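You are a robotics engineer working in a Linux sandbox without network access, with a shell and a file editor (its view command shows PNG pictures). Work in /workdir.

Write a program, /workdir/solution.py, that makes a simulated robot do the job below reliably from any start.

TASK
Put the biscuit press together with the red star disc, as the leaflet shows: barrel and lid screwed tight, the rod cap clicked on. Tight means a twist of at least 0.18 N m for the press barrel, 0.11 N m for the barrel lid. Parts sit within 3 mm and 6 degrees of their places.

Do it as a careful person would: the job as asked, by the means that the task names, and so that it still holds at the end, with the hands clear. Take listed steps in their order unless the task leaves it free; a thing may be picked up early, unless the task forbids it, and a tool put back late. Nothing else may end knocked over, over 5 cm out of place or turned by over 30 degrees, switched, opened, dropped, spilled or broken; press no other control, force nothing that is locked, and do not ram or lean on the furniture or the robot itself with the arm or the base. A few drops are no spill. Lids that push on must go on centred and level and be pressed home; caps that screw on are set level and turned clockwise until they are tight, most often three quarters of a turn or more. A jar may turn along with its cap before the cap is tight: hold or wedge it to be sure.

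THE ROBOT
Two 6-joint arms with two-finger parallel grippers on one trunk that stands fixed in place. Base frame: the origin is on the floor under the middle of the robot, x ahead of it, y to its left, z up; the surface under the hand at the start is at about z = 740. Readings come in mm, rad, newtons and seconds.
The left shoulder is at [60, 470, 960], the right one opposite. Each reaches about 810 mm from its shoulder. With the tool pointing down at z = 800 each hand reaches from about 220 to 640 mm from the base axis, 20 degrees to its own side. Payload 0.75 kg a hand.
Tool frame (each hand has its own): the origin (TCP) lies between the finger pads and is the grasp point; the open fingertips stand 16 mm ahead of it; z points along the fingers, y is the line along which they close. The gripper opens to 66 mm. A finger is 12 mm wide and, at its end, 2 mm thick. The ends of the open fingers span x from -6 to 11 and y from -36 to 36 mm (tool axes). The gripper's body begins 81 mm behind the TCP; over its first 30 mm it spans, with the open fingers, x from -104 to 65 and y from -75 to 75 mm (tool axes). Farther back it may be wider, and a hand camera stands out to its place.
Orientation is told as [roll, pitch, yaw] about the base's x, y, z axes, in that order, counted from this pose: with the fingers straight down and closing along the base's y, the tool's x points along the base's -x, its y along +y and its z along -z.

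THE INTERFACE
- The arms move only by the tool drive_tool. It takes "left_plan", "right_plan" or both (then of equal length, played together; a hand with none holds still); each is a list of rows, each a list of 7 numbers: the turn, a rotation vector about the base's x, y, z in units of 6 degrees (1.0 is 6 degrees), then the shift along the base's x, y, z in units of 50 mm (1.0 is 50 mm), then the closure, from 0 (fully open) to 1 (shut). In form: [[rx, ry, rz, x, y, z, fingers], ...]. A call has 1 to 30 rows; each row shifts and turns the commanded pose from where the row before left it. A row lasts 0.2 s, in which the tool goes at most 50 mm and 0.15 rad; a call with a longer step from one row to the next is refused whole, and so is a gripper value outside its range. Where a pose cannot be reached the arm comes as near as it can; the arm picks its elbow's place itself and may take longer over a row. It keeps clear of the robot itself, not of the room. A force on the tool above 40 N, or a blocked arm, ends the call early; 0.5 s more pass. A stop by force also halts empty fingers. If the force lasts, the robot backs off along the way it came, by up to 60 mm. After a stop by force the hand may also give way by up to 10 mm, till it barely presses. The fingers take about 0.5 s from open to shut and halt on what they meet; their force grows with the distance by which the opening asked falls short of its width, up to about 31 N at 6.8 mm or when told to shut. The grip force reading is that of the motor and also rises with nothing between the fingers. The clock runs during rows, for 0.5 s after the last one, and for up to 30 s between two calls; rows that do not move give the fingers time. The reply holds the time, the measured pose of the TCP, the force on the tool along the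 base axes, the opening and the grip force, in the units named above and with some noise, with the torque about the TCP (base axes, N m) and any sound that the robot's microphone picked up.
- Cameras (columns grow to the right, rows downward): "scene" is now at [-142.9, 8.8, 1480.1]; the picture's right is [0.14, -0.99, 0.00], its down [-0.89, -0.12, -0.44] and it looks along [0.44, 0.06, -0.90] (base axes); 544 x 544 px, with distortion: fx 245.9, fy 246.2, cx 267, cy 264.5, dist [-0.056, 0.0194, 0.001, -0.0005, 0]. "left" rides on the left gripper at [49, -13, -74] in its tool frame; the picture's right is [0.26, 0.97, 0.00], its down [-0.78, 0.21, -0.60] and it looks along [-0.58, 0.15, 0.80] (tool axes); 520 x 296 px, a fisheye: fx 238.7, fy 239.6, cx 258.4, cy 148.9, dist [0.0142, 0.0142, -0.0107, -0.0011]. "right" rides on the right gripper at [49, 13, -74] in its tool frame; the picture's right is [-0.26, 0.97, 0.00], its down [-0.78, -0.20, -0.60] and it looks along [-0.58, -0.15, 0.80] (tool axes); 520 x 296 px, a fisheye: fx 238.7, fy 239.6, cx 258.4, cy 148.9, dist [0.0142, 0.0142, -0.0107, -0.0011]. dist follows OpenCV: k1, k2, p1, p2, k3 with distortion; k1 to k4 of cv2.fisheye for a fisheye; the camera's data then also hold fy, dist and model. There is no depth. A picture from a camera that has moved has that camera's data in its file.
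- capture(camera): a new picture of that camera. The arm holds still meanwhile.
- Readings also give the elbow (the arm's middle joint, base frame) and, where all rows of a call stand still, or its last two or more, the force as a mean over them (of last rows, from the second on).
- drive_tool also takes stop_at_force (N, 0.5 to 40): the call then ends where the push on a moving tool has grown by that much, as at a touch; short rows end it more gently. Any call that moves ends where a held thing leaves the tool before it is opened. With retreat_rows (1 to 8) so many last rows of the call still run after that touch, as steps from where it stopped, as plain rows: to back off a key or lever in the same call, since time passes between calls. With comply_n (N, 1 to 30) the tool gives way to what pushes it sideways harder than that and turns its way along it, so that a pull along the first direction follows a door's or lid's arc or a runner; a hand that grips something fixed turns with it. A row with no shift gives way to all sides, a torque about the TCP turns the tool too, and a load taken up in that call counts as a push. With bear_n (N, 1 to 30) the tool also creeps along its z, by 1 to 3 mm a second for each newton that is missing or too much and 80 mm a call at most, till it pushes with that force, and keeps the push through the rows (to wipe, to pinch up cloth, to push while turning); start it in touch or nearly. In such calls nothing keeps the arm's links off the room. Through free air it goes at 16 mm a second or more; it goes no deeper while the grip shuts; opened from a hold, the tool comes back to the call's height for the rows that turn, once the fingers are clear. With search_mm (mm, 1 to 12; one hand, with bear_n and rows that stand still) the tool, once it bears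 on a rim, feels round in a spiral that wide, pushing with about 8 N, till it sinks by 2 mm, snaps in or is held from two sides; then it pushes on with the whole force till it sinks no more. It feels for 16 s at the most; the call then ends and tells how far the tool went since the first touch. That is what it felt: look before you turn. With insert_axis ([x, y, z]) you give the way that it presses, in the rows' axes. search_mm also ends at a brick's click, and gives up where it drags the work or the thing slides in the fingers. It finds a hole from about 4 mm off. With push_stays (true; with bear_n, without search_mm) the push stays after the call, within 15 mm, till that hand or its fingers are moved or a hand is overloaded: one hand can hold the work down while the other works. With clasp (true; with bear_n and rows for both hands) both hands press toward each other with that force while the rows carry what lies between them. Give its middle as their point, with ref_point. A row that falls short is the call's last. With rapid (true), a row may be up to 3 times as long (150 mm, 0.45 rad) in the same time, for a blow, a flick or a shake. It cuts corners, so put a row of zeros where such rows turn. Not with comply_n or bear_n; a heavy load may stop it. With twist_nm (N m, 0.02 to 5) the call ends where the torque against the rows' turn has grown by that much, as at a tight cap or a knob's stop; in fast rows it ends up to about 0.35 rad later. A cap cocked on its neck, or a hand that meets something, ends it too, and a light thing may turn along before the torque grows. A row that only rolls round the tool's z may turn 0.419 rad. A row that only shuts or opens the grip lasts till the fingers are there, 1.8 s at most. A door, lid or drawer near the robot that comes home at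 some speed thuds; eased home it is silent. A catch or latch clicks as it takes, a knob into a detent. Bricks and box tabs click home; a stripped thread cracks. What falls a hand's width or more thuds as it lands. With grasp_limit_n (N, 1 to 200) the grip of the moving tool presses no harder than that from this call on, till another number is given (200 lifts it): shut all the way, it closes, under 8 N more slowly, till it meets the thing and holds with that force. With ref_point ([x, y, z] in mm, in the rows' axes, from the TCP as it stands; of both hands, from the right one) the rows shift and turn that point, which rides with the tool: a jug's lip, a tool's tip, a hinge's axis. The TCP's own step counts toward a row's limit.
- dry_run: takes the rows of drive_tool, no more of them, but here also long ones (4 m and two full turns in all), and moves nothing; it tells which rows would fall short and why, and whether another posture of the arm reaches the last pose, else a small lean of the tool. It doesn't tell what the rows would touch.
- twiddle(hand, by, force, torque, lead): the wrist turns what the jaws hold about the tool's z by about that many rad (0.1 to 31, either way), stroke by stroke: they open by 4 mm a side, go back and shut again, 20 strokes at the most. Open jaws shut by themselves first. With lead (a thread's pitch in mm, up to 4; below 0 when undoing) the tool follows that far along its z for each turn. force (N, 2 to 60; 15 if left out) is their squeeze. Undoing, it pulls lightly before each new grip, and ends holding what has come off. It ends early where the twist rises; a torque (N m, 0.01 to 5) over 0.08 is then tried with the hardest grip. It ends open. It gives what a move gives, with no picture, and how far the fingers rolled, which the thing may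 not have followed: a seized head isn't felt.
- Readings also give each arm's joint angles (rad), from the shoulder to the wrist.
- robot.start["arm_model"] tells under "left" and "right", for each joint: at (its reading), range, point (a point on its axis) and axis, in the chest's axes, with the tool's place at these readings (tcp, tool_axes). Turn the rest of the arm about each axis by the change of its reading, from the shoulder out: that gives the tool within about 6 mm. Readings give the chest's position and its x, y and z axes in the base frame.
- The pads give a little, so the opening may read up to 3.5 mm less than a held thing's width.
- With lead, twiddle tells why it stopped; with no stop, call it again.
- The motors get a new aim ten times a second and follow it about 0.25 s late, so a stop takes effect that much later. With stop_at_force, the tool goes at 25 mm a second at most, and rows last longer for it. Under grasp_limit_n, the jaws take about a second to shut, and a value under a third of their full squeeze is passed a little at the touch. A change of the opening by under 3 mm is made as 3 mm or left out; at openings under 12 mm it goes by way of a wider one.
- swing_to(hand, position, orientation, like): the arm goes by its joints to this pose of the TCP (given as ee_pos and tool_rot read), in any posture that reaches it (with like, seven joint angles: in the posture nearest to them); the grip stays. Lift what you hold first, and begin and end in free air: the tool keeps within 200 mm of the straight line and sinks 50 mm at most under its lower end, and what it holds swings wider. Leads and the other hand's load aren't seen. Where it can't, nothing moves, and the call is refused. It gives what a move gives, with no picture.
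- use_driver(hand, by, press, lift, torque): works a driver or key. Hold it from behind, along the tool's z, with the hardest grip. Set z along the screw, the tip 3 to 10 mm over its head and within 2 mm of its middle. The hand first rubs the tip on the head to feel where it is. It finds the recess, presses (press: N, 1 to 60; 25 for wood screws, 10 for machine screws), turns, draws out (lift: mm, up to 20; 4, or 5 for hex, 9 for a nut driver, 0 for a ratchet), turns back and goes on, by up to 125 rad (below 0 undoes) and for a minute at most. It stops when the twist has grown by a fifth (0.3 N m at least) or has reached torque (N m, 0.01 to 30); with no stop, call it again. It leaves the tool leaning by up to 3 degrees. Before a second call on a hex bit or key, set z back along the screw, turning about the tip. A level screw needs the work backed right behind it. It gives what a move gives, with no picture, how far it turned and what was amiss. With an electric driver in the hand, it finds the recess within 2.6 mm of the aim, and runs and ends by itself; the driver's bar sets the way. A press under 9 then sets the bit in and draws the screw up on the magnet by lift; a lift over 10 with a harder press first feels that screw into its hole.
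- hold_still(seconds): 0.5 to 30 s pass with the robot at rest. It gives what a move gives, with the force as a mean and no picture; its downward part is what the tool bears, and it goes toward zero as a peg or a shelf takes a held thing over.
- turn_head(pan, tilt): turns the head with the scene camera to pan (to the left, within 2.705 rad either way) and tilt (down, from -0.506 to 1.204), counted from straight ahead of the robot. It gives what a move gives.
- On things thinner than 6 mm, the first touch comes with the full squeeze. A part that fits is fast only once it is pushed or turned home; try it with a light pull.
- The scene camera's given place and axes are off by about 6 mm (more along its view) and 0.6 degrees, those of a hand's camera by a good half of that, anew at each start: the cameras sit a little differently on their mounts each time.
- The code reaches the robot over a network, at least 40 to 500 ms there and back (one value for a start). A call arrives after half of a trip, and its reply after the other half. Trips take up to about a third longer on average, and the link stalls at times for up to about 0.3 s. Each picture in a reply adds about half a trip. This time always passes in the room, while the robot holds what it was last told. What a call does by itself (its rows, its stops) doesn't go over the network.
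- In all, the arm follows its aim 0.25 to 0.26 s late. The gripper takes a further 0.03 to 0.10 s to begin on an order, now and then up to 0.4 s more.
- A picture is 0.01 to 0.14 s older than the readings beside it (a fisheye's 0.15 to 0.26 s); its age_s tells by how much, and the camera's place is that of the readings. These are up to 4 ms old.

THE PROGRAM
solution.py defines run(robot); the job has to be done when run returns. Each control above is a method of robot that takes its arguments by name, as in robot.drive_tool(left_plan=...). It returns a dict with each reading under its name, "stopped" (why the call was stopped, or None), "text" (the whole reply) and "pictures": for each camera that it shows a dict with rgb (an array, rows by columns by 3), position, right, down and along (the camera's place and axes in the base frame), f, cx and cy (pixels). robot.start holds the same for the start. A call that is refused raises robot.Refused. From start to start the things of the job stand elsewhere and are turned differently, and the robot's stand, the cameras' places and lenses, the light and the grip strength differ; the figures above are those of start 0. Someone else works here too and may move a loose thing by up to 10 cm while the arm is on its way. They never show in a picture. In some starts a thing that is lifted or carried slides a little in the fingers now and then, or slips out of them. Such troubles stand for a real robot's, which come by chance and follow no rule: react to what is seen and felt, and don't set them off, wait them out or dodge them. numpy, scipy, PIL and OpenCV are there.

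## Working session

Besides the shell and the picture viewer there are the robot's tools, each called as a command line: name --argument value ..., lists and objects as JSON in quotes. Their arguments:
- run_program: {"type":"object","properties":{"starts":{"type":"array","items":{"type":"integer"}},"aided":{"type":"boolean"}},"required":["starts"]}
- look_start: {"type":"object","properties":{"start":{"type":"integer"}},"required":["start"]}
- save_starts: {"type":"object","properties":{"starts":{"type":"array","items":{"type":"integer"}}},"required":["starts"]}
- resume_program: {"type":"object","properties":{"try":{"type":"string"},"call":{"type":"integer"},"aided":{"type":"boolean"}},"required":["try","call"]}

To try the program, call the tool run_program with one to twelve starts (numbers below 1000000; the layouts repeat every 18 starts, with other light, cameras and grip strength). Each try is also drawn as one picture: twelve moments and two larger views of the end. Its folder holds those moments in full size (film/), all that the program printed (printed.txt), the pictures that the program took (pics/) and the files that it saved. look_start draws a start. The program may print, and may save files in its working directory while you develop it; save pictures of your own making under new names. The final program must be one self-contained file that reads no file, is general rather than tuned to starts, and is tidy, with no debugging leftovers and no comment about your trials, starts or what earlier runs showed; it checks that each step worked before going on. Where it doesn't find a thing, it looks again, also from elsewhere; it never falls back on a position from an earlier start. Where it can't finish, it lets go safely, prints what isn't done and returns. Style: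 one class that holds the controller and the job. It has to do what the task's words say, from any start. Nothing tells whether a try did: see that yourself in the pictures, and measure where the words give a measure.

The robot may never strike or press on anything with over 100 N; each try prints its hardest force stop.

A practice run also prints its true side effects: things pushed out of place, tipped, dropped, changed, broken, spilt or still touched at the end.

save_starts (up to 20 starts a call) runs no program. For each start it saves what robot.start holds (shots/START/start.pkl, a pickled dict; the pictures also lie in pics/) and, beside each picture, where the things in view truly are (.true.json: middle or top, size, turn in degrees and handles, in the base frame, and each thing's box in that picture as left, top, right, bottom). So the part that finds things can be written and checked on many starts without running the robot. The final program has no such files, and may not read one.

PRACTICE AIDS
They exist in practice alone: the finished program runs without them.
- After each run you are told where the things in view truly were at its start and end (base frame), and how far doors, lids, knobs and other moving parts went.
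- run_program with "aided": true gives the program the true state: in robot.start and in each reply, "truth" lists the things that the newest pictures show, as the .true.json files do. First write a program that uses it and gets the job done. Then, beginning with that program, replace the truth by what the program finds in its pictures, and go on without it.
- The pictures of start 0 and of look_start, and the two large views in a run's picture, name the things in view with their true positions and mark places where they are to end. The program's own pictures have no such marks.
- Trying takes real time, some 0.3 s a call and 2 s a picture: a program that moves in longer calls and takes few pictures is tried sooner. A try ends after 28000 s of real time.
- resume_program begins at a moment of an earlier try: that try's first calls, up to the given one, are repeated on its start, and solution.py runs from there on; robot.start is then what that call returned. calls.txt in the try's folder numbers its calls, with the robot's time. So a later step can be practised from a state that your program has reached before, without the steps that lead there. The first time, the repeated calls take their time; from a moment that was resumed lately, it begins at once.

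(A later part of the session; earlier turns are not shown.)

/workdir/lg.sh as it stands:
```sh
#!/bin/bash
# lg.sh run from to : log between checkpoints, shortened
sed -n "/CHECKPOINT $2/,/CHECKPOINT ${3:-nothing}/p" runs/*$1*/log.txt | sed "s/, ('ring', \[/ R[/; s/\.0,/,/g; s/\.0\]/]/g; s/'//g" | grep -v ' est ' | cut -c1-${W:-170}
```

```bash
cd /workdir && for s in 58 67; do echo "=== $s"; ./lg.sh 019_start$s fit_piston | head -62; done
```

```text
=== 58
#262 t606 CHECKPOINT fit_piston
#262 t606 plan rod right cost 2.5 lean 24 h 140 w 26.6 [0.2 0.6 1.1 0.4 1.6 1.2]
#262 t606 plan rod right cost 2.5 lean 24 h 140 w 26.6 [0.2 0.6 1.1 0.4 1.6 1.2]
#270 t635 r socket 0.51/58 d3.2,0.8 s1 | rod 0.87/191 d6.6,5.9 s129
#274 t642 r socket 0.39/69 d1,0.3 s1 | rod 0.86/192 d3.5,4.0 s117
#278 t648 grip rod at [-0.2  0.7  0.6] axis [ 23.5   0.2 -52.3]
#279 t650    width 6.8 33.4
#280 t653 r socket? 0.24/15 d0.5,0.1 s0 | rod 0.64/84 d3.3,6.0 s52
#281 t653 r rod 0.38/66 d7.8,0.8 s22
#289 t678 l open press 0.43/339 d4.5,0.4 s4 | piston 0.67/199 d0.3,4.0 s6 | rod 0.60/168 d6.3,3.2 s4
#290 t678 r open press 0.60/111 d3.7,0.4 s3 | piston 0.77/46 d0.7,0.3 s1 | rod 0.38/57 d4.7,1.4 s11
#290 t678 miss [-1.7 -0.2 17.5] 4.29
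#293 t685 l open press 0.44/341 d1.6,0.2 s1 | piston 0.66/203 d0.1,2.3 s2 | rod 0.62/195 d3.6,2.8 s2
#294 t685 r open press 0.61/82 d0.6,0.2 s0 | piston 0.62/24 d0.9,0.7 s1 | rod 0.40/56 d4.8,0.7 s2
#294 t685 miss [ 1.  -0.2  1.9] 0.33
#297 t692 sank rod 149.89 [  2.   -1.5 141.2] [-1.5, -2.7, -2.2] [(rod, [313, 4, 963], 6, -107.0) R[307, 20, 760], 0, 126.0)]
#298 t694 lowered rod 129.18 0 [ -0.6   1.7 128.5] [-4, -5.5, -3] [(rod, [312, 10, 951], 8, -108.0) R[307, 20, 760], 0, 126.0)]
#299 t697 lowered rod 116.54 0.0 [ -1.1   0.9 124.8] [2.6, 5.4, 3.3] [(rod, [310, 10, 947], 8, -108.0) R[307, 20, 760], 0, 126.0)]
#300 t699 lowered rod 112.77 3.7 [ -6.8   5.1 124. ] [1.1, 5.1, 18.5] [(rod, [309, 12, 946], 10, -109.0) R[307, 20, 760], 0, 126.0)]
#301 t701 lowered rod 112.0 8.75 [ -5.9   3.  122.2] [0.8, 6.7, 23.6] [(rod, [309, 12, 947], 9, -110.0) R[307, 20, 760], 0, 126.0)]
#302 t704 lowered rod 110.17 13.33 [ -4.7   1.7 121.5] [-1, 4.3, 27.1] [(rod, [308, 11, 947], 9, -110.0) R[307, 20, 760], 0, 126.0)]
#303 t706 lowered rod 115.48 18.42 [ -2.1  -0.8 121.5] [-4.1, 1.1, 25.5] [(rod, [308, 8, 947], 10, -110.0) R[307, 20, 761], 1, 126.0)]
#304 t708 lowered rod 115.45 21.11 [ -2.   -0.9 121.3] [-2.3, 4.7, 30.7] [(rod, [308, 9, 947], 10, -110.0) R[307, 20, 761], 1, 125.0)]
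#305 t710 lowered rod 115.32 23.75 [ -0.6  -2.8 121.5] [-4.4, -0.6, 30.2] [(rod, [308, 7, 947], 10, -109.0) R[307, 19, 761], 2, 125.0)]
#306 t712 lowered rod 115.48 26.52 [ -0.5  -2.4 121.5] [-4, 1.4, 33.9] [(rod, [308, 7, 947], 10, -108.0) R[308, 19, 761], 2, 125.0)]
  #308 SOUND heard: thud
  #309 SOUND heard: thud, thud
#310 t719 l open press 0.45/337 d0.8,0.4 s32 | rod 0.35/198 d0,0.0 s0
#310 t719 confirm rod 41 [[ 0.   0.   1. ]
 [ 0.9  2.3 35.2]]
#310 t719 SETBACK fit_rod the rod doesnt sit right
#310 t719 plan rod left cost 1.0 lean 12 h 140 w 26.6 [-0.9  0.5  1.1 -0.3  1.5 -1.6]
#310 t719 plan rod left cost 1.0 lean 12 h 140 w 26.6 [-0.9  0.5  1.1 -0.3  1.5 -1.6]
#317 t751 plan rod left cost 0.2 lean 12 h 140 w 26.6 [-0.9  0.5  1.1 -0.4  1.5 -2.2]
#318 t757 l open press 0.71/257 d1.6,0.0 s0 | rod 0.66/94 d14,7.7 s457
#320 t760 l open press 0.71/460 d0.9,0.1 s0 | rod 0.71/90 d5.8,3.9 s135
#325 t769 l open press 0.68/546 d0.9,0.1 s0 | rod 0.43/108 d10.4,3.8 s20
#329 t776 grip rod at [-0.2  0.  -1.7] axis [ 12.2  -0.  -56. ]
#333 t783    width 10.0 0.0
#333 t783 l open press 0.63/542 d0.4,0.1 s0 | rod 0.30/114 d2.7,1.9 s36
#333 t783 SETBACK fit_rod the rod isnt between the fingers
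#334 t783 l open press 0.62/523 d0.6,0.0 s0 | rod 0.48/88 d0,0.0 s11
#334 t783 plan rod left cost 0.6 lean 12 h 140 w 26.6 [-1.   0.4  0.9 -0.2  1.6 -2.6]
#334 t783 plan rod left cost 0.6 lean 12 h 140 w 26.6 [-1.   0.4  0.9 -0.2  1.6 -2.6]
#338 t795 l open press 0.57/225 d2.1,0.2 s0 | rod 0.59/71 d7.5,3.4 s5
#345 t808 l open press 0.73/348 d2.3,0.1 s0 | rod 0.72/256 d9.8,5.3 s300
#354 t824 grip rod at [10.4 -4.  -0.7] axis [ 16.2  -4.3 -54.8]
#358 t831    width 10.0 0.1
#358 t831 l open press 0.60/400 d1.9,0.1 s0 | rod 0.60/309 d14.8,8.5 s939
#358 t831 SETBACK fit_rod the rod isnt between the fingers
#362 t845 l open press 0.60/580 d1.7,0.2 s0 | rod 0.14/235 d0,0.0 s0
#362 t845 plan rod left cost 0.4 lean 12 h 140 w 26.6 [-1.1  0.3  1.5  0.1  1.1  0.4]
#362 t845 plan rod left cost 0.4 lean 12 h 140 w 26.6 [-1.1  0.3  1.5  0.1  1.1  0.4]
#365 t858 l open press 0.56/498 d1.8,0.2 s0 | rod 0.59/109 d1.5,0.5 s6
#370 t867 l open press 0.58/582 d1,0.2 s0 | rod 0.55/118 d7.7,5.2 s176
#379 t883 grip rod at [0.8 0.6 0.1] axis [ 14.3   1.4 -55.5]
#383 t890    width 10.0 0.2
#383 t890 l open press 0.50/544 d1.3,0.2 s0 | rod 0.64/229 d14.2,17.9 s424
#383 t890 SETBACK fit_rod the rod isnt between the fingers
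#383 t890 FIND rod
#386 t896 detected rod 0.38 [ 313.4 -248.   804. ] tilt 111
#387 t905 l rod 0.61/66 d0,0.0 s0 | leaflet 0.75/82 d0,0.0 s0
=== 67
#240 t563 CHECKPOINT fit_piston
#240 t563 plan rod right cost 1.9 lean 12 h 140 w 26.6 [0.5 0.5 1.2 0.1 1.6 0.5]
#240 t563 plan rod right cost 1.9 lean 12 h 140 w 26.6 [0.5 0.5 1.2 0.1 1.6 0.5]
#249 t589 r socket 0.35/56 d6.4,0.7 s5 | rod 0.60/185 d6.4,1.0 s47
#253 t595 r socket? 0.10/43 d1.4,0.6 s0 | rod 0.71/208 d3.4,0.2 s1
#255 t597 grip rod at [ 0.4 -0.2 -0.1] axis [ 11.7   0.  -56.1]
#256 t599    width 5.9 24.3
#257 t602 r socket 0.31/75 d1.3,0.6 s1 | rod 0.65/246 d2.6,0.5 s1
#258 t602 r rod 0.76/179 d1.9,0.4 s0
#266 t625 l open press 0.56/368 d3.6,0.4 s1 | piston 0.63/103 d0.8,1.5 s1 | rod 0.64/176 d0.9,0.7 s0
#267 t625 r open press 0.67/318 d1.9,0.4 s1 | piston 0.68/144 d14.6,0.7 s6 | rod 0.75/181 d1.3,0.2 s2
#267 t625 miss [-0.6  0.8 23.3] 1.13
#270 t630 l open press 0.58/365 d1.3,0.3 s1 | piston 0.63/103 d0.5,1.2 s0 | rod 0.64/187 d0.9,0.2 s0
#271 t630 r open press 0.66/327 d1.4,0.0 s0 | piston 0.58/120 d1.6,2.0 s28 | rod 0.77/268 d10.4,6.4 s944
#271 t630 miss [ 2.   0.3 -1.1] 6.6
#277 t640 l open press 0.56/363 d1,0.3 s2 | piston 0.58/101 d0.8,1.6 s4 | rod 0.62/192 d8.3,5.3 s100
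#278 t640 r open press 0.58/197 d5.1,0.4 s4 | piston 0.64/119 d9.4,1.3 s14 | rod 0.68/292 d7.3,5.0 s135
#278 t640 miss [ 6.  -2.4 -3.3] 0.88
#280 t643 l open press 0.58/362 d0.8,0.3 s0 | piston 0.62/104 d0.7,1.5 s0 | rod 0.66/166 d13.8,4.9 s110
#281 t643 r open press 0.57/214 d3.8,0.5 s2 | piston 0.46/69 d1,2.3 s23 | rod 0.75/286 d5.4,6.3 s110
#281 t643 miss [5.5 0.3 2.1] 1.82
#286 t651 l open press 0.58/362 d0.5,0.4 s1 | piston 0.62/104 d0.9,0.7 s2 | rod 0.58/158 d21.4,6.8 s72
#287 t651 r open press 0.53/221 d3.5,0.3 s0 | piston 0.54/88 d4.8,1.4 s5 | rod 0.72/291 d3.8,6.2 s47
#287 t651 miss [ 5.4 -1.4  3.4] 2.16
#296 t667 sank rod 141.71 [  1.4  -1.  137.3] [-0.2, 0.2, 0.8] [(rod, [308, -6, 961], 6, 174.0) R[307, 12, 760], 0, 162.0)]
#297 t669 sank rod 141.71 [  0.2   0.3 130.7] [-2, -4.1, -1.3] [(rod, [308, -6, 955], 6, 174.0) R[307, 12, 760], 0, 162.0)]
#298 t671 lowered rod 118.67 0 [  1.9  -1.1 124. ] [2.7, 5, 1.5] [(rod, [309, -7, 947], 5, 173.0) R[307, 12, 760], 0, 162.0)]
#299 t673 lowered rod 112.05 2.42 [  4.8  -3.9 122.4] [-0.7, 0.3, 12.3] [(rod, [309, -6, 947], 5, 171.0) R[307, 12, 760], 0, 162.0)]
#300 t675 lowered rod 110.35 7.06 [  3.3  -3.4 119.7] [-1, 2.2, 22] [(rod, [309, -6, 947], 5, 170.0) R[307, 12, 760], 0, 162.0)]
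#301 t677 lowered rod 107.72 11.27 [  4.1  -3.8 119.2] [0.2, 4.6, 33.1] [(rod, [308, -6, 947], 6, 170.0) R[307, 12, 760], 0, 162.0)]
  #304 SOUND heard: thud
#305 t683 l open press 0.57/361 d0.6,0.3 s18 | rod 0.40/114 d0,0.0 s8
#305 t683 confirm rod 41 [[-0.  -0.   1. ]
 [-0.5 -1.1 35.4]]
#305 t683 SETBACK fit_rod the rod doesnt sit right
#305 t683 plan rod right cost 1.1 lean 12 h 140 w 26.6 [1.  0.5 1.1 0.1 1.4 2.6]
#305 t683 plan rod right cost 1.1 lean 12 h 140 w 26.6 [1.  0.5 1.1 0.1 1.4 2.6]
#312 t703 r open press 0.65/415 d2.7,0.1 s1 | rod 0.37/101 d7.5,1.1 s71
#317 t711 r open press 0.62/465 d3,0.3 s0 | rod 0.48/119 d4.7,4.6 s102
#320 t715 grip rod at [ 0.1 -0.1  0.5] axis [ 11.8   0.2 -56.1]
#324 t722    width 9.9 0.0
#324 t722 r open press 0.51/543 d2.7,0.3 s1 | rod 0.45/123 d13.1,6.7 s470
#324 t722 SETBACK fit_rod the rod isnt between the fingers
#325 t722 r open press 0.54/529 d2.3,0.1 s1 | rod 0.73/81 d0,0.0 s31
#325 t722 plan rod right cost 1.7 lean 24 h 140 w 26.6 [0.9 0.4 1.  0.3 1.4 2.5]
#325 t722 plan rod right cost 1.7 lean 24 h 140 w 26.6 [0.9 0.4 1.  0.3 1.4 2.5]
#332 t743 r open press 0.65/325 d0.7,0.2 s0 | rod 0.76/217 d10.5,6.6 s142
#338 t753 r open press 0.65/348 d0.8,0.3 s0 | rod 0.73/243 d5.9,3.1 s65
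#340 t755 grip rod at [-0.1  0.2  1. ] axis [ 24.1   1.6 -52. ]
#344 t761    width 9.9 0.1
#344 t761 r open press 0.65/209 d1,0.2 s1 | rod 0.75/84 d4.4,6.9 s90
#344 t761 SETBACK fit_rod the rod isnt between the fingers
#348 t774 r open press 0.62/623 d2.4,0.5 s1 | rod 0.17/195 d0,0.0 s0
#348 t774 plan rod right cost 1.4 lean 12 h 140 w 26.6 [ 1.2  0.3  1.6 -0.2  0.9 -0.3]
#348 t774 plan rod right cost 1.4 lean 12 h 140 w 26.6 [ 1.2  0.3  1.6 -0.2  0.9 -0.3]
#351 t787 r open press 0.63/476 d1.2,0.3 s0 | rod 0.58/91 d4.9,1.8 s11
#355 t794 r open press 0.62/571 d1.6,0.5 s8 | rod 0.53/95 d8.7,0.7 s17
#358 t797 grip rod at [ 0.4 -0.1 -0.5] axis [ 12.1  -0.  -56. ]
#362 t804    width 9.9 0.1
#362 t804 r open press 0.59/522 d1.5,0.4 s6 | rod 0.45/147 d7.4,4.9 s37
#362 t804 SETBACK fit_rod the rod isnt between the fingers
#362 t804 FIND rod
```

```bash
cd /workdir && cat show.py && K=1.3 C=2 python3 show.py 019_start58 270 274 280 281 289 290 293 294
```

```text
# show.py run_dir n1 n2 ... (call numbers; ranges a-b)  [env K scale, C cols]
exec(open('lab.py').read().split("if __name__")[0])
d=glob.glob('runs/*'+sys.argv[1]+'*')[-1] if not os.path.isdir(sys.argv[1]) else sys.argv[1]
L=pickle.load(open(d+'/log.pkl','rb')); k=float(os.environ.get('K',1)); ims=[]
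want=set()
for x in sys.argv[2:]:
    lo,hi=(x.split('-')*2)[:2] if '-' in x else (x,x); want|=set(range(int(lo),int(hi)+1))
for st in L['states']:
    if st['n'] not in want: continue
    p=pic_of(st); a=revive(st['state']); im=big(p,k,float(os.environ.get('G',1)))
    if not os.environ.get('RAW'):
      for n,r,f,_ in st['fits']:
        for u in f.pixels[::1 if k>1.4 else 2]: cv2.circle(im,tuple(((u*k+(k-1)/2)*16).round().astype(int).tolist()),8,(255,0,255) if r else (0,0,255),-1,cv2.LINE_AA,4)
    im=im[::-1,::-1].copy(); cv2.putText(im,f"{st['n']} {st['hand']}",(5,15),0,.5,(0,255,255),1); ims.append(im)
sheet(ims,'v/m.png',min(len(ims),int(os.environ.get('C',3))))
```

View /workdir/v/m.png

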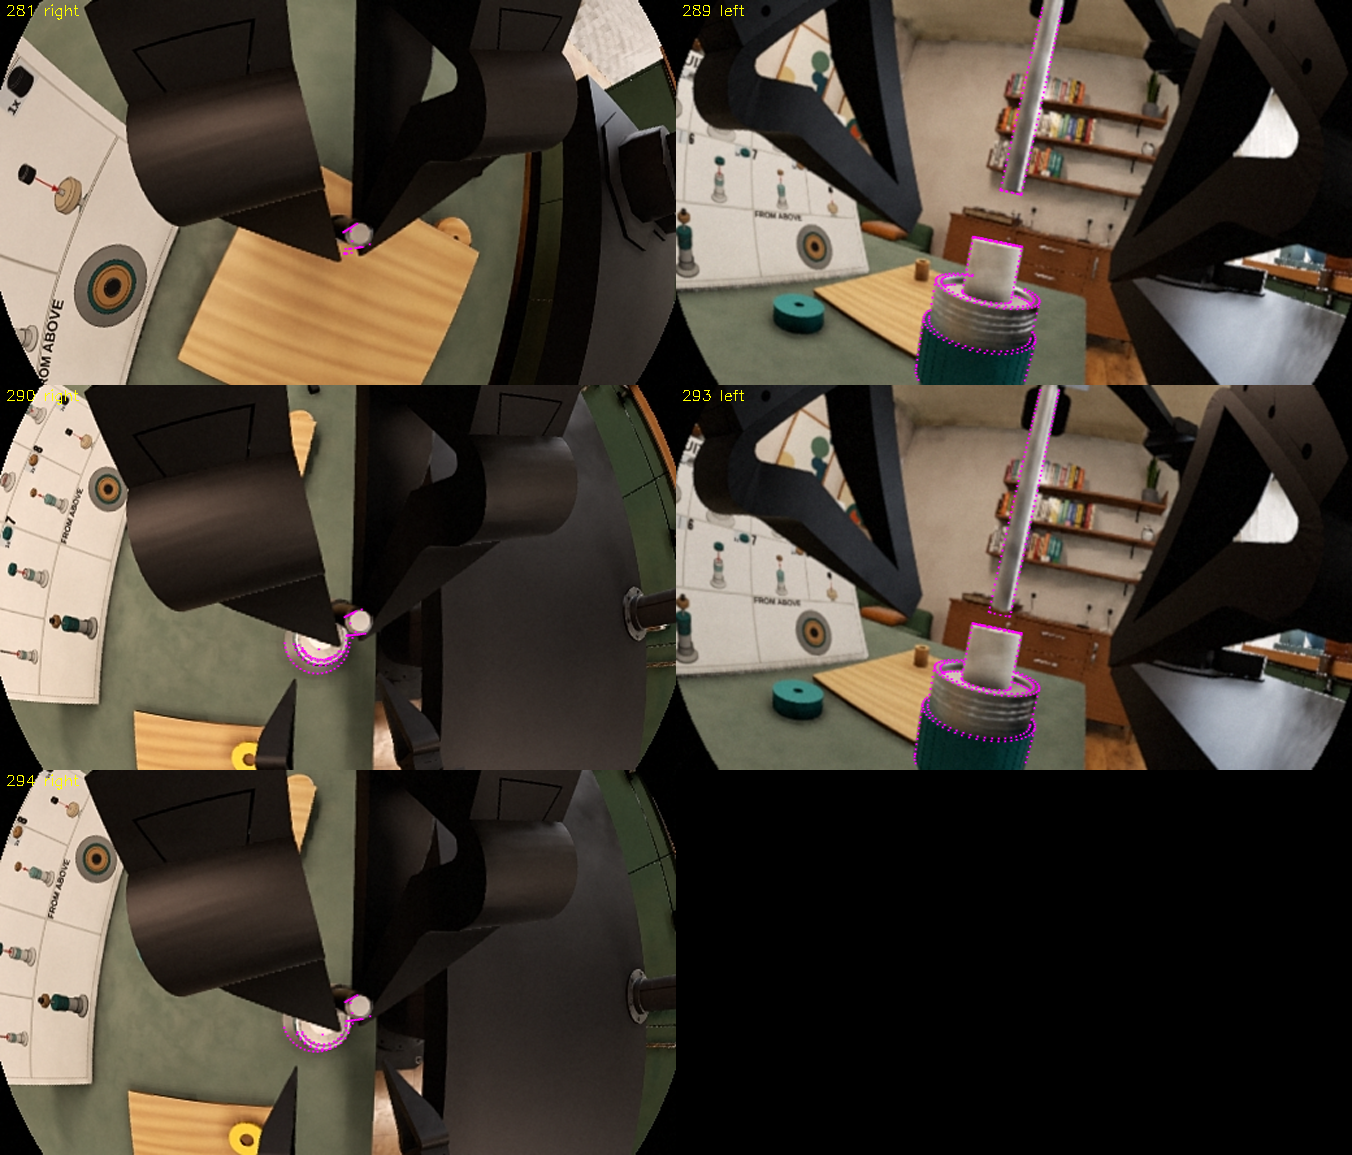

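```bash
cd /workdir && K=1.3 C=2 python3 show.py 019_start67 264-281
```

```text
(no output)
```

View /workdir/v/m.png

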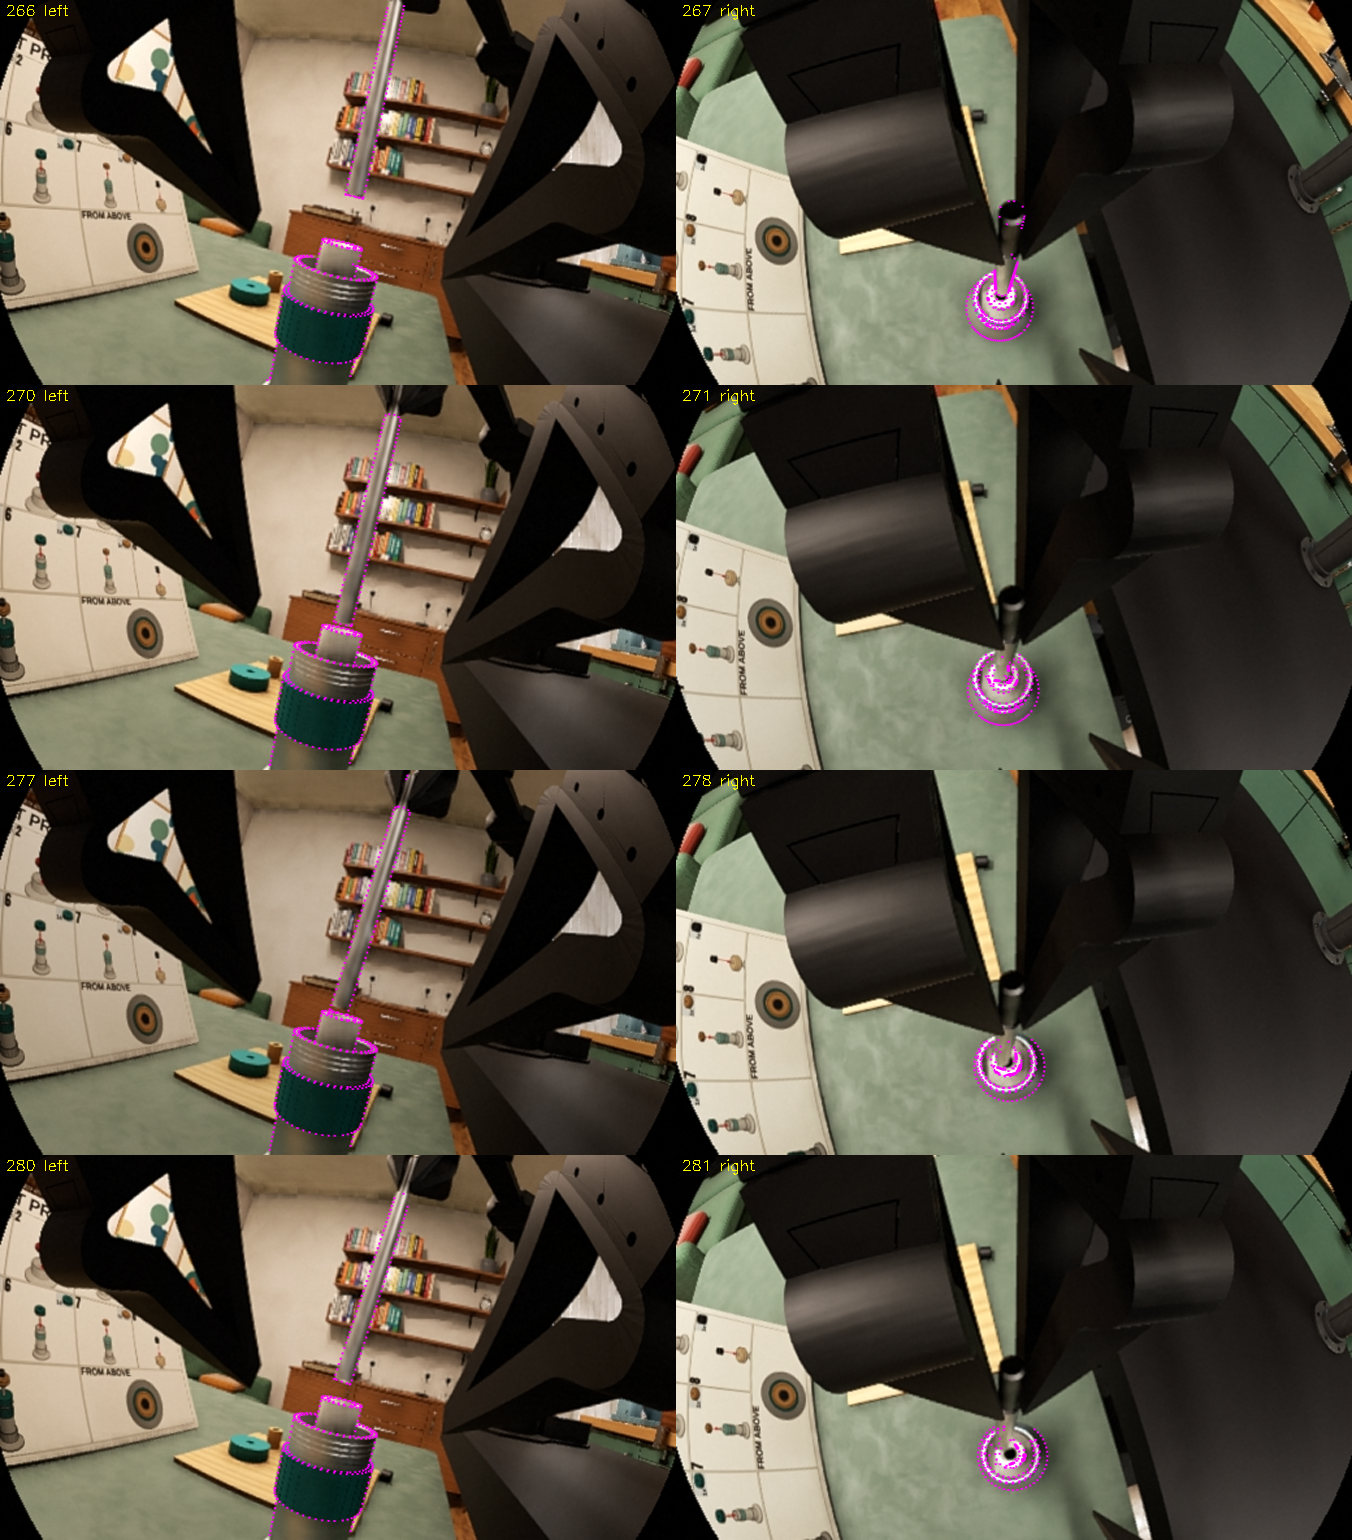

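```bash
cd /workdir && for s in 54 57; do echo "=== $s"; ./lg.sh 019_start$s fit_piston fit_rod | cut -c1-150; done
```

```text
=== 54
#227 t501 CHECKPOINT fit_piston
#227 t501 plan rod right cost 2.4 lean 24 h 140 w 26.6 [ 0.8  0.6  1.2 -0.2  1.7 -0.8]
#227 t501 plan rod right cost 2.4 lean 24 h 140 w 26.6 [ 0.8  0.6  1.2 -0.2  1.7 -0.8]
#234 t527 r socket 0.39/52 d9.9,1.0 s11 | rod 0.71/223 d5.4,4.7 s41
#238 t533 r socket 0.31/65 d3.8,0.8 s11 | rod 0.80/235 d2.7,2.9 s87
#243 t540 grip rod at [-0.5  0.3  0.7] axis [ 24.7   0.3 -51.7]
#244 t542    width 7.6 31.1
#245 t545 r socket 0.30/62 d4.3,0.1 s14 | rod 0.60/84 d6.5,7.3 s145
#246 t545 r rod 0.57/52 d2.2,2.2 s1
#254 t572 l open press 0.48/329 d2.2,0.5 s1 | piston 0.62/158 d1.2,3.6 s4 | rod 0.52/208 d2.1,0.8 s1
#255 t572 r open press 0.44/157 d3.1,0.7 s1 | piston 0.68/74 d5.2,1.6 s2 | rod 0.58/49 d1.1,0.3 s1
#255 t572 miss [ 3.6 -0.8  6.6] 0.15
#259 t578 l open press 0.46/330 d1.2,0.2 s8 | piston 0.59/136 d0.5,1.6 s11 | rod 0.54/231 d0.4,2.8 s4
#260 t578 r open press 0.51/202 d1.3,0.5 s17 | piston 0.68/86 d6.6,1.6 s1 | rod 0.50/51 d1.6,0.7 s1
#260 t578 miss [ 0.1  0.1 -2. ] 0.81
#261 t581 sank rod 144.33 [  1.2  -0.4 139.1] [0.4, 0.8, 1.1] [(rod, [302, 47, 958], 2, 94.0) R[302, 44, 760], 0, 44.0)]
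#262 t582 sank rod 144.33 [  1.5  -0.6 135.5] [0.1, 0.3, 0.4] [(rod, [302, 47, 954], 2, 95.0) R[302, 44, 760], 0, 44.0)]
#263 t585 lowered rod 123.52 0 [  0.9   0.1 124.9] [2.9, 5.3, 0.2] [(rod, [302, 44, 944], 1, 95.0) R[302, 44, 760], 0, 44.0)]
#264 t587 lowered rod 112.88 0.61 [ -0.7   2.9 115.2] [2.4, 4.3, 11] [(rod, [303, 45, 934], 1, 95.0) R[302, 44, 760], 0, 44.0)]
#265 t589 lowered rod 103.22 1.67 [ -0.6   2.4 105.7] [2, 4.6, 10.6] [(rod, [303, 45, 924], 1, 95.0) R[302, 44, 760], 0, 44.0)]
#266 t591 lowered rod 93.65 2.76 [ -1.3   2.9 101.5] [1.5, 1.2, 11.1] [(rod, [303, 45, 920], 1, 95.0) R[302, 44, 760], 0, 44.0)]
#267 t594 lowered rod 89.49 6.29 [ 1.5  0.5 90.1] [0.9, 1.3, 11.5] [(rod, [303, 44, 909], 0, 95.0) R[302, 44, 760], 0, 44.0)]
#268 t596 lowered rod 78.07 6.55 [ 2.3  0.  77.9] [1.4, 1.5, 11.1] [(rod, [302, 43, 897], 1, 96.0) R[302, 44, 760], 0, 44.0)]
#269 t598 lowered rod 65.91 6.48 [ 2.6 -1.  66.9] [1.5, 2, 11.2] [(rod, [302, 43, 886], 1, 96.0) R[302, 44, 760], 0, 44.0)]
#270 t600 lowered rod 54.86 6.9 [ 3.2 -1.  53.4] [2.1, 0.9, 10.8] [(rod, [303, 43, 873], 1, 96.0) R[302, 44, 760], 0, 44.0)]
#271 t602 lowered rod 41.36 6.23 [ 3.1 -1.3 42.2] [1.8, 1.6, 12.4] [(rod, [302, 43, 862], 1, 96.0) R[302, 44, 760], 0, 44.0)]
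#272 t604 lowered rod 31 6.59 [-0.8  2.2 39.5] [0, 1.2, 16.3] [(rod, [303, 45, 861], 0, 96.0) R[302, 44, 760], 0, 44.0)]
#273 t606 lowered rod 31 10.41 [-0.2  1.3 36.3] [1.2, 2.5, 25] [(rod, [302, 44, 861], 0, 96.0) R[302, 44, 760], 0, 44.0)]
#274 t608 lowered rod 31 12.78 [ 0.5  0.5 36.2] [1.1, 1.7, 26] [(rod, [302, 44, 861], 0, 96.0) R[302, 44, 760], 0, 44.0)]
#275 t610 lowered rod 31 15.11 [ 1.7 -0.4 36.1] [-0.3, -1, 27] [(rod, [302, 43, 861], 1, 96.0) R[302, 44, 760], 0, 44.0)]
#276 t612 lowered rod 31 17.38 [ 2.  -0.3 36. ] [0, 0.5, 31] [(rod, [302, 43, 861], 1, 97.0) R[302, 44, 760], 0, 44.0)]
#277 t614 lowered rod 31 19.63 [ 2.4 -0.6 36. ] [-1, -3, 28.3] [(rod, [302, 43, 861], 1, 97.0) R[302, 44, 760], 0, 44.0)]
#278 t616 lowered rod 31 21.86 [ 2.8 -1.3 36.2] [-3.1, -4.2, 31.4] [(rod, [302, 43, 861], 1, 97.0) R[302, 44, 760], 0, 44.0)]
  #279 drive_tool STOPPED stopped in row 3 (right hand): the force on the tool passed its limit at 43 N (the readings are from after the stop); the co
#279 t617 lowered rod 31 24.18 [ 2.1 -0.  36.6] [0.9, 2.7, 3.1] [(rod, [302, 43, 861], 1, 96.0) R[302, 44, 760], 0, 44.0)]
  #280 drive_tool STOPPED stopped in row 7 (right hand): the force on the tool passed its limit at 40 N (the readings are from after the stop); the co
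#280 t619 lowered rod 31 26.69 [ 2.7 -0.4 36.6] [1.5, 1.9, 2.6] [(rod, [302, 43, 862], 1, 96.0) R[302, 44, 760], 0, 44.0)]
  #281 drive_tool STOPPED stopped in row 4 (right hand): the force on the tool passed its limit at 45 N (the readings are from after the stop); the co
#281 t620 lowered rod 31 29.21 [ 2.7 -0.4 36.6] [1.6, 2.3, 2.1] [(rod, [302, 43, 862], 1, 96.0) R[302, 44, 760], 0, 44.0)]
  #282 drive_tool STOPPED stopped in row 4 (right hand): the force on the tool passed its limit at 53 N (the readings are from after the stop); the co
#282 t621 lowered rod 31 30.0 [ 3.  -0.7 36.6] [0.3, 2.2, 0.4] [(rod, [302, 43, 862], 1, 96.0) R[302, 44, 760], 0, 44.0)]
#286 t627 l open press 0.51/346 d0.4,0.4 s4 | rod 0.51/177 d0,0.0 s0
#286 t627 confirm rod 41 [[-0.   0.   1. ]
 [-0.1 -0.1 41.8]]
#286 t627 CHECKPOINT fit_rod
=== 57
#222 t562 CHECKPOINT fit_piston
#222 t562 plan rod right cost 1.9 lean 12 h 140 w 26.6 [0.5 0.4 1.3 0.  1.6 0.2]
#222 t562 plan rod right cost 1.9 lean 12 h 140 w 26.6 [0.5 0.4 1.3 0.  1.6 0.2]
#229 t587 r socket 0.36/57 d6.8,1.2 s4 | rod 0.64/184 d5.8,0.8 s47
#233 t595 r socket 0.31/63 d2.7,0.7 s6 | rod 0.69/204 d2,0.5 s15
#237 t601 grip rod at [-0.5  0.   0.3] axis [ 12.3  -0.1 -56. ]
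#238 t603    width 6.1 33.0
#239 t606 r socket 0.29/78 d3,0.2 s12 | rod 0.70/255 d2.4,0.6 s29
#240 t606 r rod 0.71/190 d2.5,0.6 s2
#248 t634 l open press 0.60/328 d1.4,0.5 s1 | piston 0.61/107 d1,1.3 s1 | rod 0.55/196 d1.1,0.7 s0
#249 t634 r open press 0.68/333 d2.2,0.5 s2 | piston 0.56/128 d4.3,1.6 s2 | rod 0.68/183 d0.9,0.2 s18
#249 t634 miss [-1.8 -0.4 20.4] 0.48
#251 t638 l open press 0.58/327 d0.3,0.5 s1 | piston 0.52/101 d0.9,0.7 s2 | rod 0.58/200 d0.9,0.5 s1
#252 t638 r open press 0.69/350 d0.7,0.3 s0 | piston 0.58/131 d1.7,2.1 s2 | rod 0.55/188 d0.3,0.4 s6
#252 t638 miss [-0.1  1.  -2.1] 0.19
#253 t643 sank rod 142.53 [  0.7   0.2 139. ] [0.6, -1, 2] [(rod, [294, 12, 958], 1, 168.0) R[295, 11, 760], 0, -72.0)]
#254 t645 sank rod 142.53 [ -0.    0.2 134.4] [-0.1, -1.5, 0.7] [(rod, [294, 12, 954], 1, 168.0) R[295, 11, 760], 0, -72.0)]
#255 t648 lowered rod 122.4 0 [ -0.5  -0.3 124.6] [3.5, 5.9, 0.7] [(rod, [294, 11, 944], 1, 168.0) R[295, 11, 760], 0, -72.0)]
#256 t650 lowered rod 112.64 1.01 [  2.8   0.6 118.2] [1.2, 0.5, 12.6] [(rod, [294, 12, 937], 1, 168.0) R[295, 11, 760], 0, -72.0)]
#257 t652 lowered rod 106.18 3.5 [  3.6   1.7 111.6] [2.3, 2.2, 16.6] [(rod, [294, 12, 931], 1, 168.0) R[295, 11, 760], 0, -72.0)]
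#258 t655 lowered rod 99.56 5.92 [  2.8   1.6 104.2] [2, 3.4, 15.2] [(rod, [293, 12, 924], 1, 167.0) R[295, 11, 760], 0, -72.0)]
#259 t657 lowered rod 92.2 8.01 [ 1.1  0.6 92.8] [-0.2, 0.4, 13.7] [(rod, [294, 11, 912], 1, 167.0) R[295, 11, 760], 0, -72.0)]
#260 t660 lowered rod 80.77 8.27 [ 0.5 -0.1 82.6] [0.8, 2.4, 15.6] [(rod, [294, 11, 902], 1, 167.0) R[295, 11, 760], 0, -72.0)]
#261 t662 lowered rod 70.6 9.09 [ 0.1 -0.8 69.6] [0.8, 1.9, 15.4] [(rod, [294, 11, 889], 1, 167.0) R[295, 11, 760], 0, -72.0)]
#262 t664 lowered rod 57.56 8.62 [-0.  -0.8 57.8] [1.5, 2.9, 14.9] [(rod, [294, 11, 877], 0, 167.0) R[295, 11, 760], 0, -72.0)]
#263 t667 lowered rod 45.79 8.73 [ 0.2 -1.3 43.3] [2.1, 2.6, 15.6] [(rod, [294, 11, 863], 0, 166.0) R[295, 11, 760], 0, -72.0)]
#264 t670 lowered rod 31.29 7.6 [ 4.9  1.8 39.5] [1.9, 3.7, 22.9] [(rod, [294, 13, 862], 1, 166.0) R[295, 11, 760], 0, -72.0)]
#265 t672 lowered rod 31 11.31 [ 2.9  0.7 36.8] [1.6, 1.8, 22.1] [(rod, [294, 12, 861], 1, 166.0) R[295, 11, 760], 0, -72.0)]
#266 t674 lowered rod 31 13.91 [ 2.1 -0.4 36.3] [-2.5, -3.1, 21.8] [(rod, [294, 11, 861], 1, 166.0) R[295, 11, 760], 0, -72.0)]
#267 t676 lowered rod 31 16.31 [ 0.8 -0.8 35.5] [0, -0.2, 28.7] [(rod, [294, 11, 861], 1, 166.0) R[295, 11, 760], 0, -72.0)]
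#268 t678 lowered rod 31 18.32 [ 1.8 -0.8 35.4] [-0.2, -0.9, 30.8] [(rod, [294, 11, 861], 0, 166.0) R[295, 11, 760], 0, -72.0)]
#269 t680 lowered rod 31 20.3 [ 1.4 -0.9 35.4] [0.9, 0.8, 35.3] [(rod, [294, 11, 861], 0, 166.0) R[295, 11, 760], 0, -72.0)]
#273 t687 l open press 0.53/339 d0.3,0.3 s1 | rod 0.61/140 d0,0.0 s0
#273 t687 confirm rod 41 [[ 0.  -0.   1. ]
 [ 0.   0.  41.1]]
#273 t687 CHECKPOINT fit_rod
```

```bash
cd /workdir && ./lg.sh 019_start60 fit_rod | head -56 | cut -c1-150; echo; ./lg.sh 019_start70 fit_lid fit_grip | grep -v 'sank' | head -40 | cut -c1-150
```

```text
#277 t644 CHECKPOINT fit_rod
#277 t644 plan lid left cost 1.9 lean -24 h 14 w 66.0 [-0.9  0.8  1.2  0.2  0.7 -0.4]
#277 t644 plan lid left cost 1.9 lean -24 h 14 w 66.0 [-0.9  0.8  1.2  0.2  0.7 -0.4]
#283 t662 l lid 0.73/268 d1.3,0.8 s0
#285 t664 l lid 0.65/326 d0.3,0.3 s0
#288 t668 grip lid at [ 0.5 -0.2  1.4] axis [-23.   -0.7 -52.5]
#289 t669    width 54.0 33.6
#290 t671 l lid 0.67/368 d0.5,0.3 s0
#291 t671 l lid 0.73/331 d0.1,0.5 s0
#300 t699 r open press 0.49/161 d2.8,0.2 s1 | rod 0.36/139 d6.3,2.3 s14 | lid 0.67/309 d6.6,2.0 s9
#301 t699 l open press 0.55/68 d2.4,0.3 s2 | rod 0.34/94 d20.1,2.1 s572 | lid 0.76/332 d0.1,0.5 s1
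#301 t699 miss [10.1 -5.9 30.3] 0.71
#305 t706 r open press 0.49/148 d2.8,0.3 s1 | rod 0.42/114 d19.3,4.7 s691 | lid 0.41/176 d8,6.6 s80
#306 t706 l open press 0.57/230 d0.7,0.1 s0 | rod! 0.16/95 d9,0.4 s0 | lid 0.69/314 d7,17.3 s210
#306 t706 miss [-20.5   0.4   4.2] 18.54
#315 t721 r open press 0.47/137 d2.4,0.4 s2 | rod 0.40/106 d7.2,4.5 s910 | lid 0.32/175 d8.1,16.8 s179
#316 t721 l open press 0.58/348 d0.8,0.2 s0 | rod 0.30/79 d6.2,0.8 s3 | lid 0.63/219 d8.1,13.9 s169
#316 t721 miss [-1.9  5.   3. ] 28.38
#325 t735 r open press 0.43/129 d2.5,0.4 s1 | rod 0.37/106 d3.7,1.5 s152 | lid 0.50/264 d14.9,5.2 s63
#326 t735 l open press 0.58/389 d1.7,0.4 s1 | rod? 0.02/32 d1,0.7 s0 | lid 0.38/259 d7.6,1.9 s25
#326 t735 miss [  1.    6.9 -18.4] 15.31
#335 t749 r open press 0.44/127 d2.2,0.4 s0 | rod 0.45/92 d2,1.4 s163 | lid 0.33/130 d14,7.6 s156
#336 t749 l open press 0.48/391 d4.5,0.3 s3 | rod? 0.15/60 d1.3,2.5 s0 | lid 0.30/222 d7.8,3.9 s253
#336 t749 miss [ -5.1  11.2 -40.9] 16.96
#345 t765 sank lid 187 [  3.5   8.3 181.9] [0.4, 0.3, 0] [(lid, [308, -17, 956], 51, -158.0) R[300, -32, 760], 0, -115.0)]
#346 t766 sank lid 187 [  0.2  12.4 131.2] [2.7, -5, -0.1] [(lid, [304, -12, 904], 46, -157.0) R[300, -32, 760], 0, -115.0)]
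#347 t766 r open press 0.46/83 d2.2,0.2 s1 | rod 0.28/123 d1.5,0.9 s6 | lid 0.37/108 d25.4,2.9 s70
#348 t766 l open press! 0.12/176 d3.5,0.7 s0 | rod 0.41/185 d7.8,7.1 s63 | lid 0.37/227 d20.6,2.0 s66
#348 t766 miss [ 0.2 13.4 -4.2] 11.59
#357 t781 r open press! 0.22/76 d1.1,0.2 s0 | rod 0.37/141 d8.8,3.5 s83 | lid! 0.20/95 d3.3,3.2 s0
#358 t781 l open press! 0.21/149 d4.7,0.5 s0 | rod 0.60/143 d10.4,4.3 s16 | lid! 0.24/235 d6.9,0.8 s0
#358 t781 SETBACK fit_lid the open press doesnt show
#358 t781 FIND open press
#366 t805 r leaflet 0.77/38 d0,0.0 s0
#366 t805 site [310.  -4. 740.] [ -6.2 -30.3  -0.1]
#366 t805 plan open press right cost 0.6 lean -48 h 96 w 66.0 [ 0.6  0.5  1.7  1.1  1.1 -2. ]
#366 t805 plan open press right cost 0.6 lean -48 h 96 w 66.0 [ 0.6  0.5  1.7  1.1  1.1 -2. ]
#373 t826 r open press 0.47/451 d5.5,1.2 s11
#375 t830 r open press 0.50/560 d3.2,0.9 s7
#378 t834 grip open press at [-0.1 -0.3  0.5] axis [-42.3  -0.  -38.6]
#379 t835    width 48.8 32.7
#380 t838 r open press 0.52/549 d2.2,0.6 s5
#381 t838 r open press 0.51/517 d1,0.4 s0
#383 t840 r open press 0.54/514 d1,0.6 s2
#389 t850 r open press 0.47/458 d2.3,0.7 s1
#398 t878 r open press 0.44/233 d2.5,0.3 s1 | rod 0.49/114 d7.9,3.5 s91 | lid 0.57/249 d12.4,20.1 s152
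#399 t878 l open press 0.46/197 d6.3,1.0 s7 | lid! 0.11/186 d2.7,1.5 s0
#399 t878 miss [-9.9 23.6  3.6] 25.42
#408 t892 r open press 0.43/219 d2,0.2 s5 | rod 0.43/96 d8.5,0.7 s8 | lid 0.60/275 d2.7,9.9 s184
#409 t892 l open press 0.32/80 d1,0.3 s4 | lid 0.31/225 d19.9,6.0 s90
#409 t892 miss [-16.8  -2.4  20.2] 29.05
#420 t915 r open press 0.43/219 d3.8,0.3 s176 | rod! 0.19/80 d1.3,1.8 s0 | lid 0.29/88 d10,1.2 s21
#421 t915 l open press 0.57/134 d2.6,0.9 s5 | lid! 0.28/213 d2.8,0.7 s0
#421 t915 miss [-26.1  41.4 -53.3] 6.53
#430 t929 r open press 0.41/208 d1.1,0.3 s15 | rod! 0.21/74 d2.1,1.9 s0 | lid 0.28/74 d1.3,0.8 s1
#431 t929 l open press 0.57/129 d1.3,0.7 s7 | lid 0.28/210 d3.8,0.8 s5

#422 t918 CHECKPOINT fit_lid
#422 t918 plan grip right cost 0.6 lean -12 h 14 w 66.0 [ 1.1  0.4  1.9 -0.2  0.7  1.2]
#422 t918 plan grip right cost 0.6 lean -12 h 14 w 66.0 [ 1.1  0.4  1.9 -0.2  0.7  1.2]
#428 t941 r grip 0.53/311 d2.5,0.5 s2
#430 t944 r grip 0.55/363 d0.8,2.1 s3
#435 t950 grip grip at [-0.2 -0.3  0.5] axis [-11.5   0.5 -56.1]
#436 t952    width 44.9 28.0
#437 t954 r grip 0.58/422 d0.2,0.9 s1
#438 t954 r grip 0.58/364 d0.4,0.4 s0
#448 t981 l closed press 0.73/102 d1.5,0.2 s0 | rod 0.58/107 d18.5,1.2 s78 | grip 0.44/225 d2.8,1.1 s2
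#449 t981 r closed press 0.55/100 d1.6,0.3 s2 | rod! 0.16/83 d3.5,0.4 s0 | grip 0.48/364 d0.5,0.7 s1
#449 t981 miss [-10.3   4.9  16.2] 0.64
#452 t986 l closed press 0.71/114 d0.6,0.1 s1 | rod 0.54/111 d1.1,0.6 s2 | grip 0.41/143 d0.5,0.4 s4
#453 t986 r closed press 0.48/189 d0.6,0.4 s0 | rod? 0.20/42 d2.2,0.6 s0 | grip 0.48/364 d0.4,0.6 s1
#453 t986 miss [0.1 0.1 1.6] 0.29
#456 t992 pressed grip 200 [ 12.2  -1.9 200.1] [-2.4, -2.9, 10.5] [(grip, [311, 9, 953], 1, -3.0) R[306, 22, 760], 0, -65.0)]
#459 t995 l closed press 0.71/114 d0.6,0.1 s0 | rod 0.53/96 d1.4,0.9 s21 | grip 0.37/152 d1.5,0.7 s8
#460 t995 r closed press 0.50/170 d0.9,0.5 s2 | rod? 0.23/50 d2,0.5 s0 | grip 0.51/365 d0.4,0.9 s6
#460 t995 miss [-1.1  2.1 -0.5] 0.77
#463 t999 l closed press 0.71/113 d0.6,0.2 s2 | rod 0.53/98 d0.8,0.7 s31 | grip 0.49/197 d7.1,4.9 s33
#464 t999 r closed press 0.48/206 d1,0.4 s1 | rod? 0.25/26 d2.3,0.3 s0 | grip 0.49/365 d1.4,1.9 s5
#464 t999 miss [ 0.4 -2.1  0.2] 0.52
#470 t1007 l closed press 0.70/112 d0.7,0.2 s1 | rod 0.50/113 d2.9,0.6 s5 | grip 0.39/141 d0.8,2.1 s27
#471 t1007 r closed press 0.48/173 d1.1,0.5 s1 | rod 0.29/38 d1.9,0.3 s1 | grip 0.50/365 d0.7,1.0 s2
#471 t1007 miss [ 2.5 -0.5  0.4] 0.57
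#475 t1013 l closed press 0.70/112 d0.8,0.1 s2 | rod 0.46/113 d1.6,0.6 s2 | grip 0.43/147 d0.3,1.6 s12
#476 t1013 r closed press 0.48/172 d0.4,0.4 s2 | rod? 0.28/39 d0.1,0.3 s0 | grip 0.48/365 d0.3,0.8 s0
#476 t1013 miss [ 0.2 -0.4  1. ] 1.28
#478 t1017 pressed grip 200 [  8.6  -1.4 200.3] [0.7, -0.3, 10.2] [(grip, [310, 12, 952], 2, -3.0) R[306, 22, 760], 0, -65.0)]
#486 t1040 l closed press 0.61/215 d0.7,0.3 s0 | rod 0.59/72 d4.2,0.3 s33 | grip 0.45/88 d9.8,6.8 s59
#487 t1040 r closed press 0.48/173 d0.5,0.4 s0 | rod? 0.25/29 d0.6,1.2 s0 | grip 0.50/364 d3.6,4.4 s23
#487 t1040 miss [-0.8 -4.8  5.1] 1.4
#493 t1049 l closed press 0.61/211 d1.6,0.1 s1 | rod 0.58/68 d1.5,0.4 s2 | grip 0.50/96 d9.1,4.9 s5
#494 t1049 r closed press 0.54/126 d0.9,0.3 s4 | rod 0.29/44 d1.2,1.0 s2 | grip 0.52/364 d1.1,1.5 s2
#494 t1049 miss [-0.2  0.4 -0.3] 0.13
#496 t1053 pressed grip 200 [  8.8   1.4 202.1] [-2.9, -3.9, 9.8] [(grip, [312, 15, 953], 2, -3.0) R[306, 22, 760], 0, -65.0)]
#499 t1056 l closed press 0.63/214 d1.6,0.1 s2 | rod 0.59/72 d1.8,0.3 s11 | grip 0.43/110 d6.4,3.8 s12
#500 t1056 r closed press 0.51/133 d0.6,0.3 s2 | rod 0.28/44 d0.5,0.7 s0 | grip 0.50/364 d0.8,1.3 s1
#500 t1056 miss [-1.5  0.4  1.6] 0.4
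#503 t1060 l closed press 0.61/212 d2,0.2 s1 | rod 0.57/70 d1.8,0.2 s6 | grip 0.41/105 d7.8,3.1 s15
```

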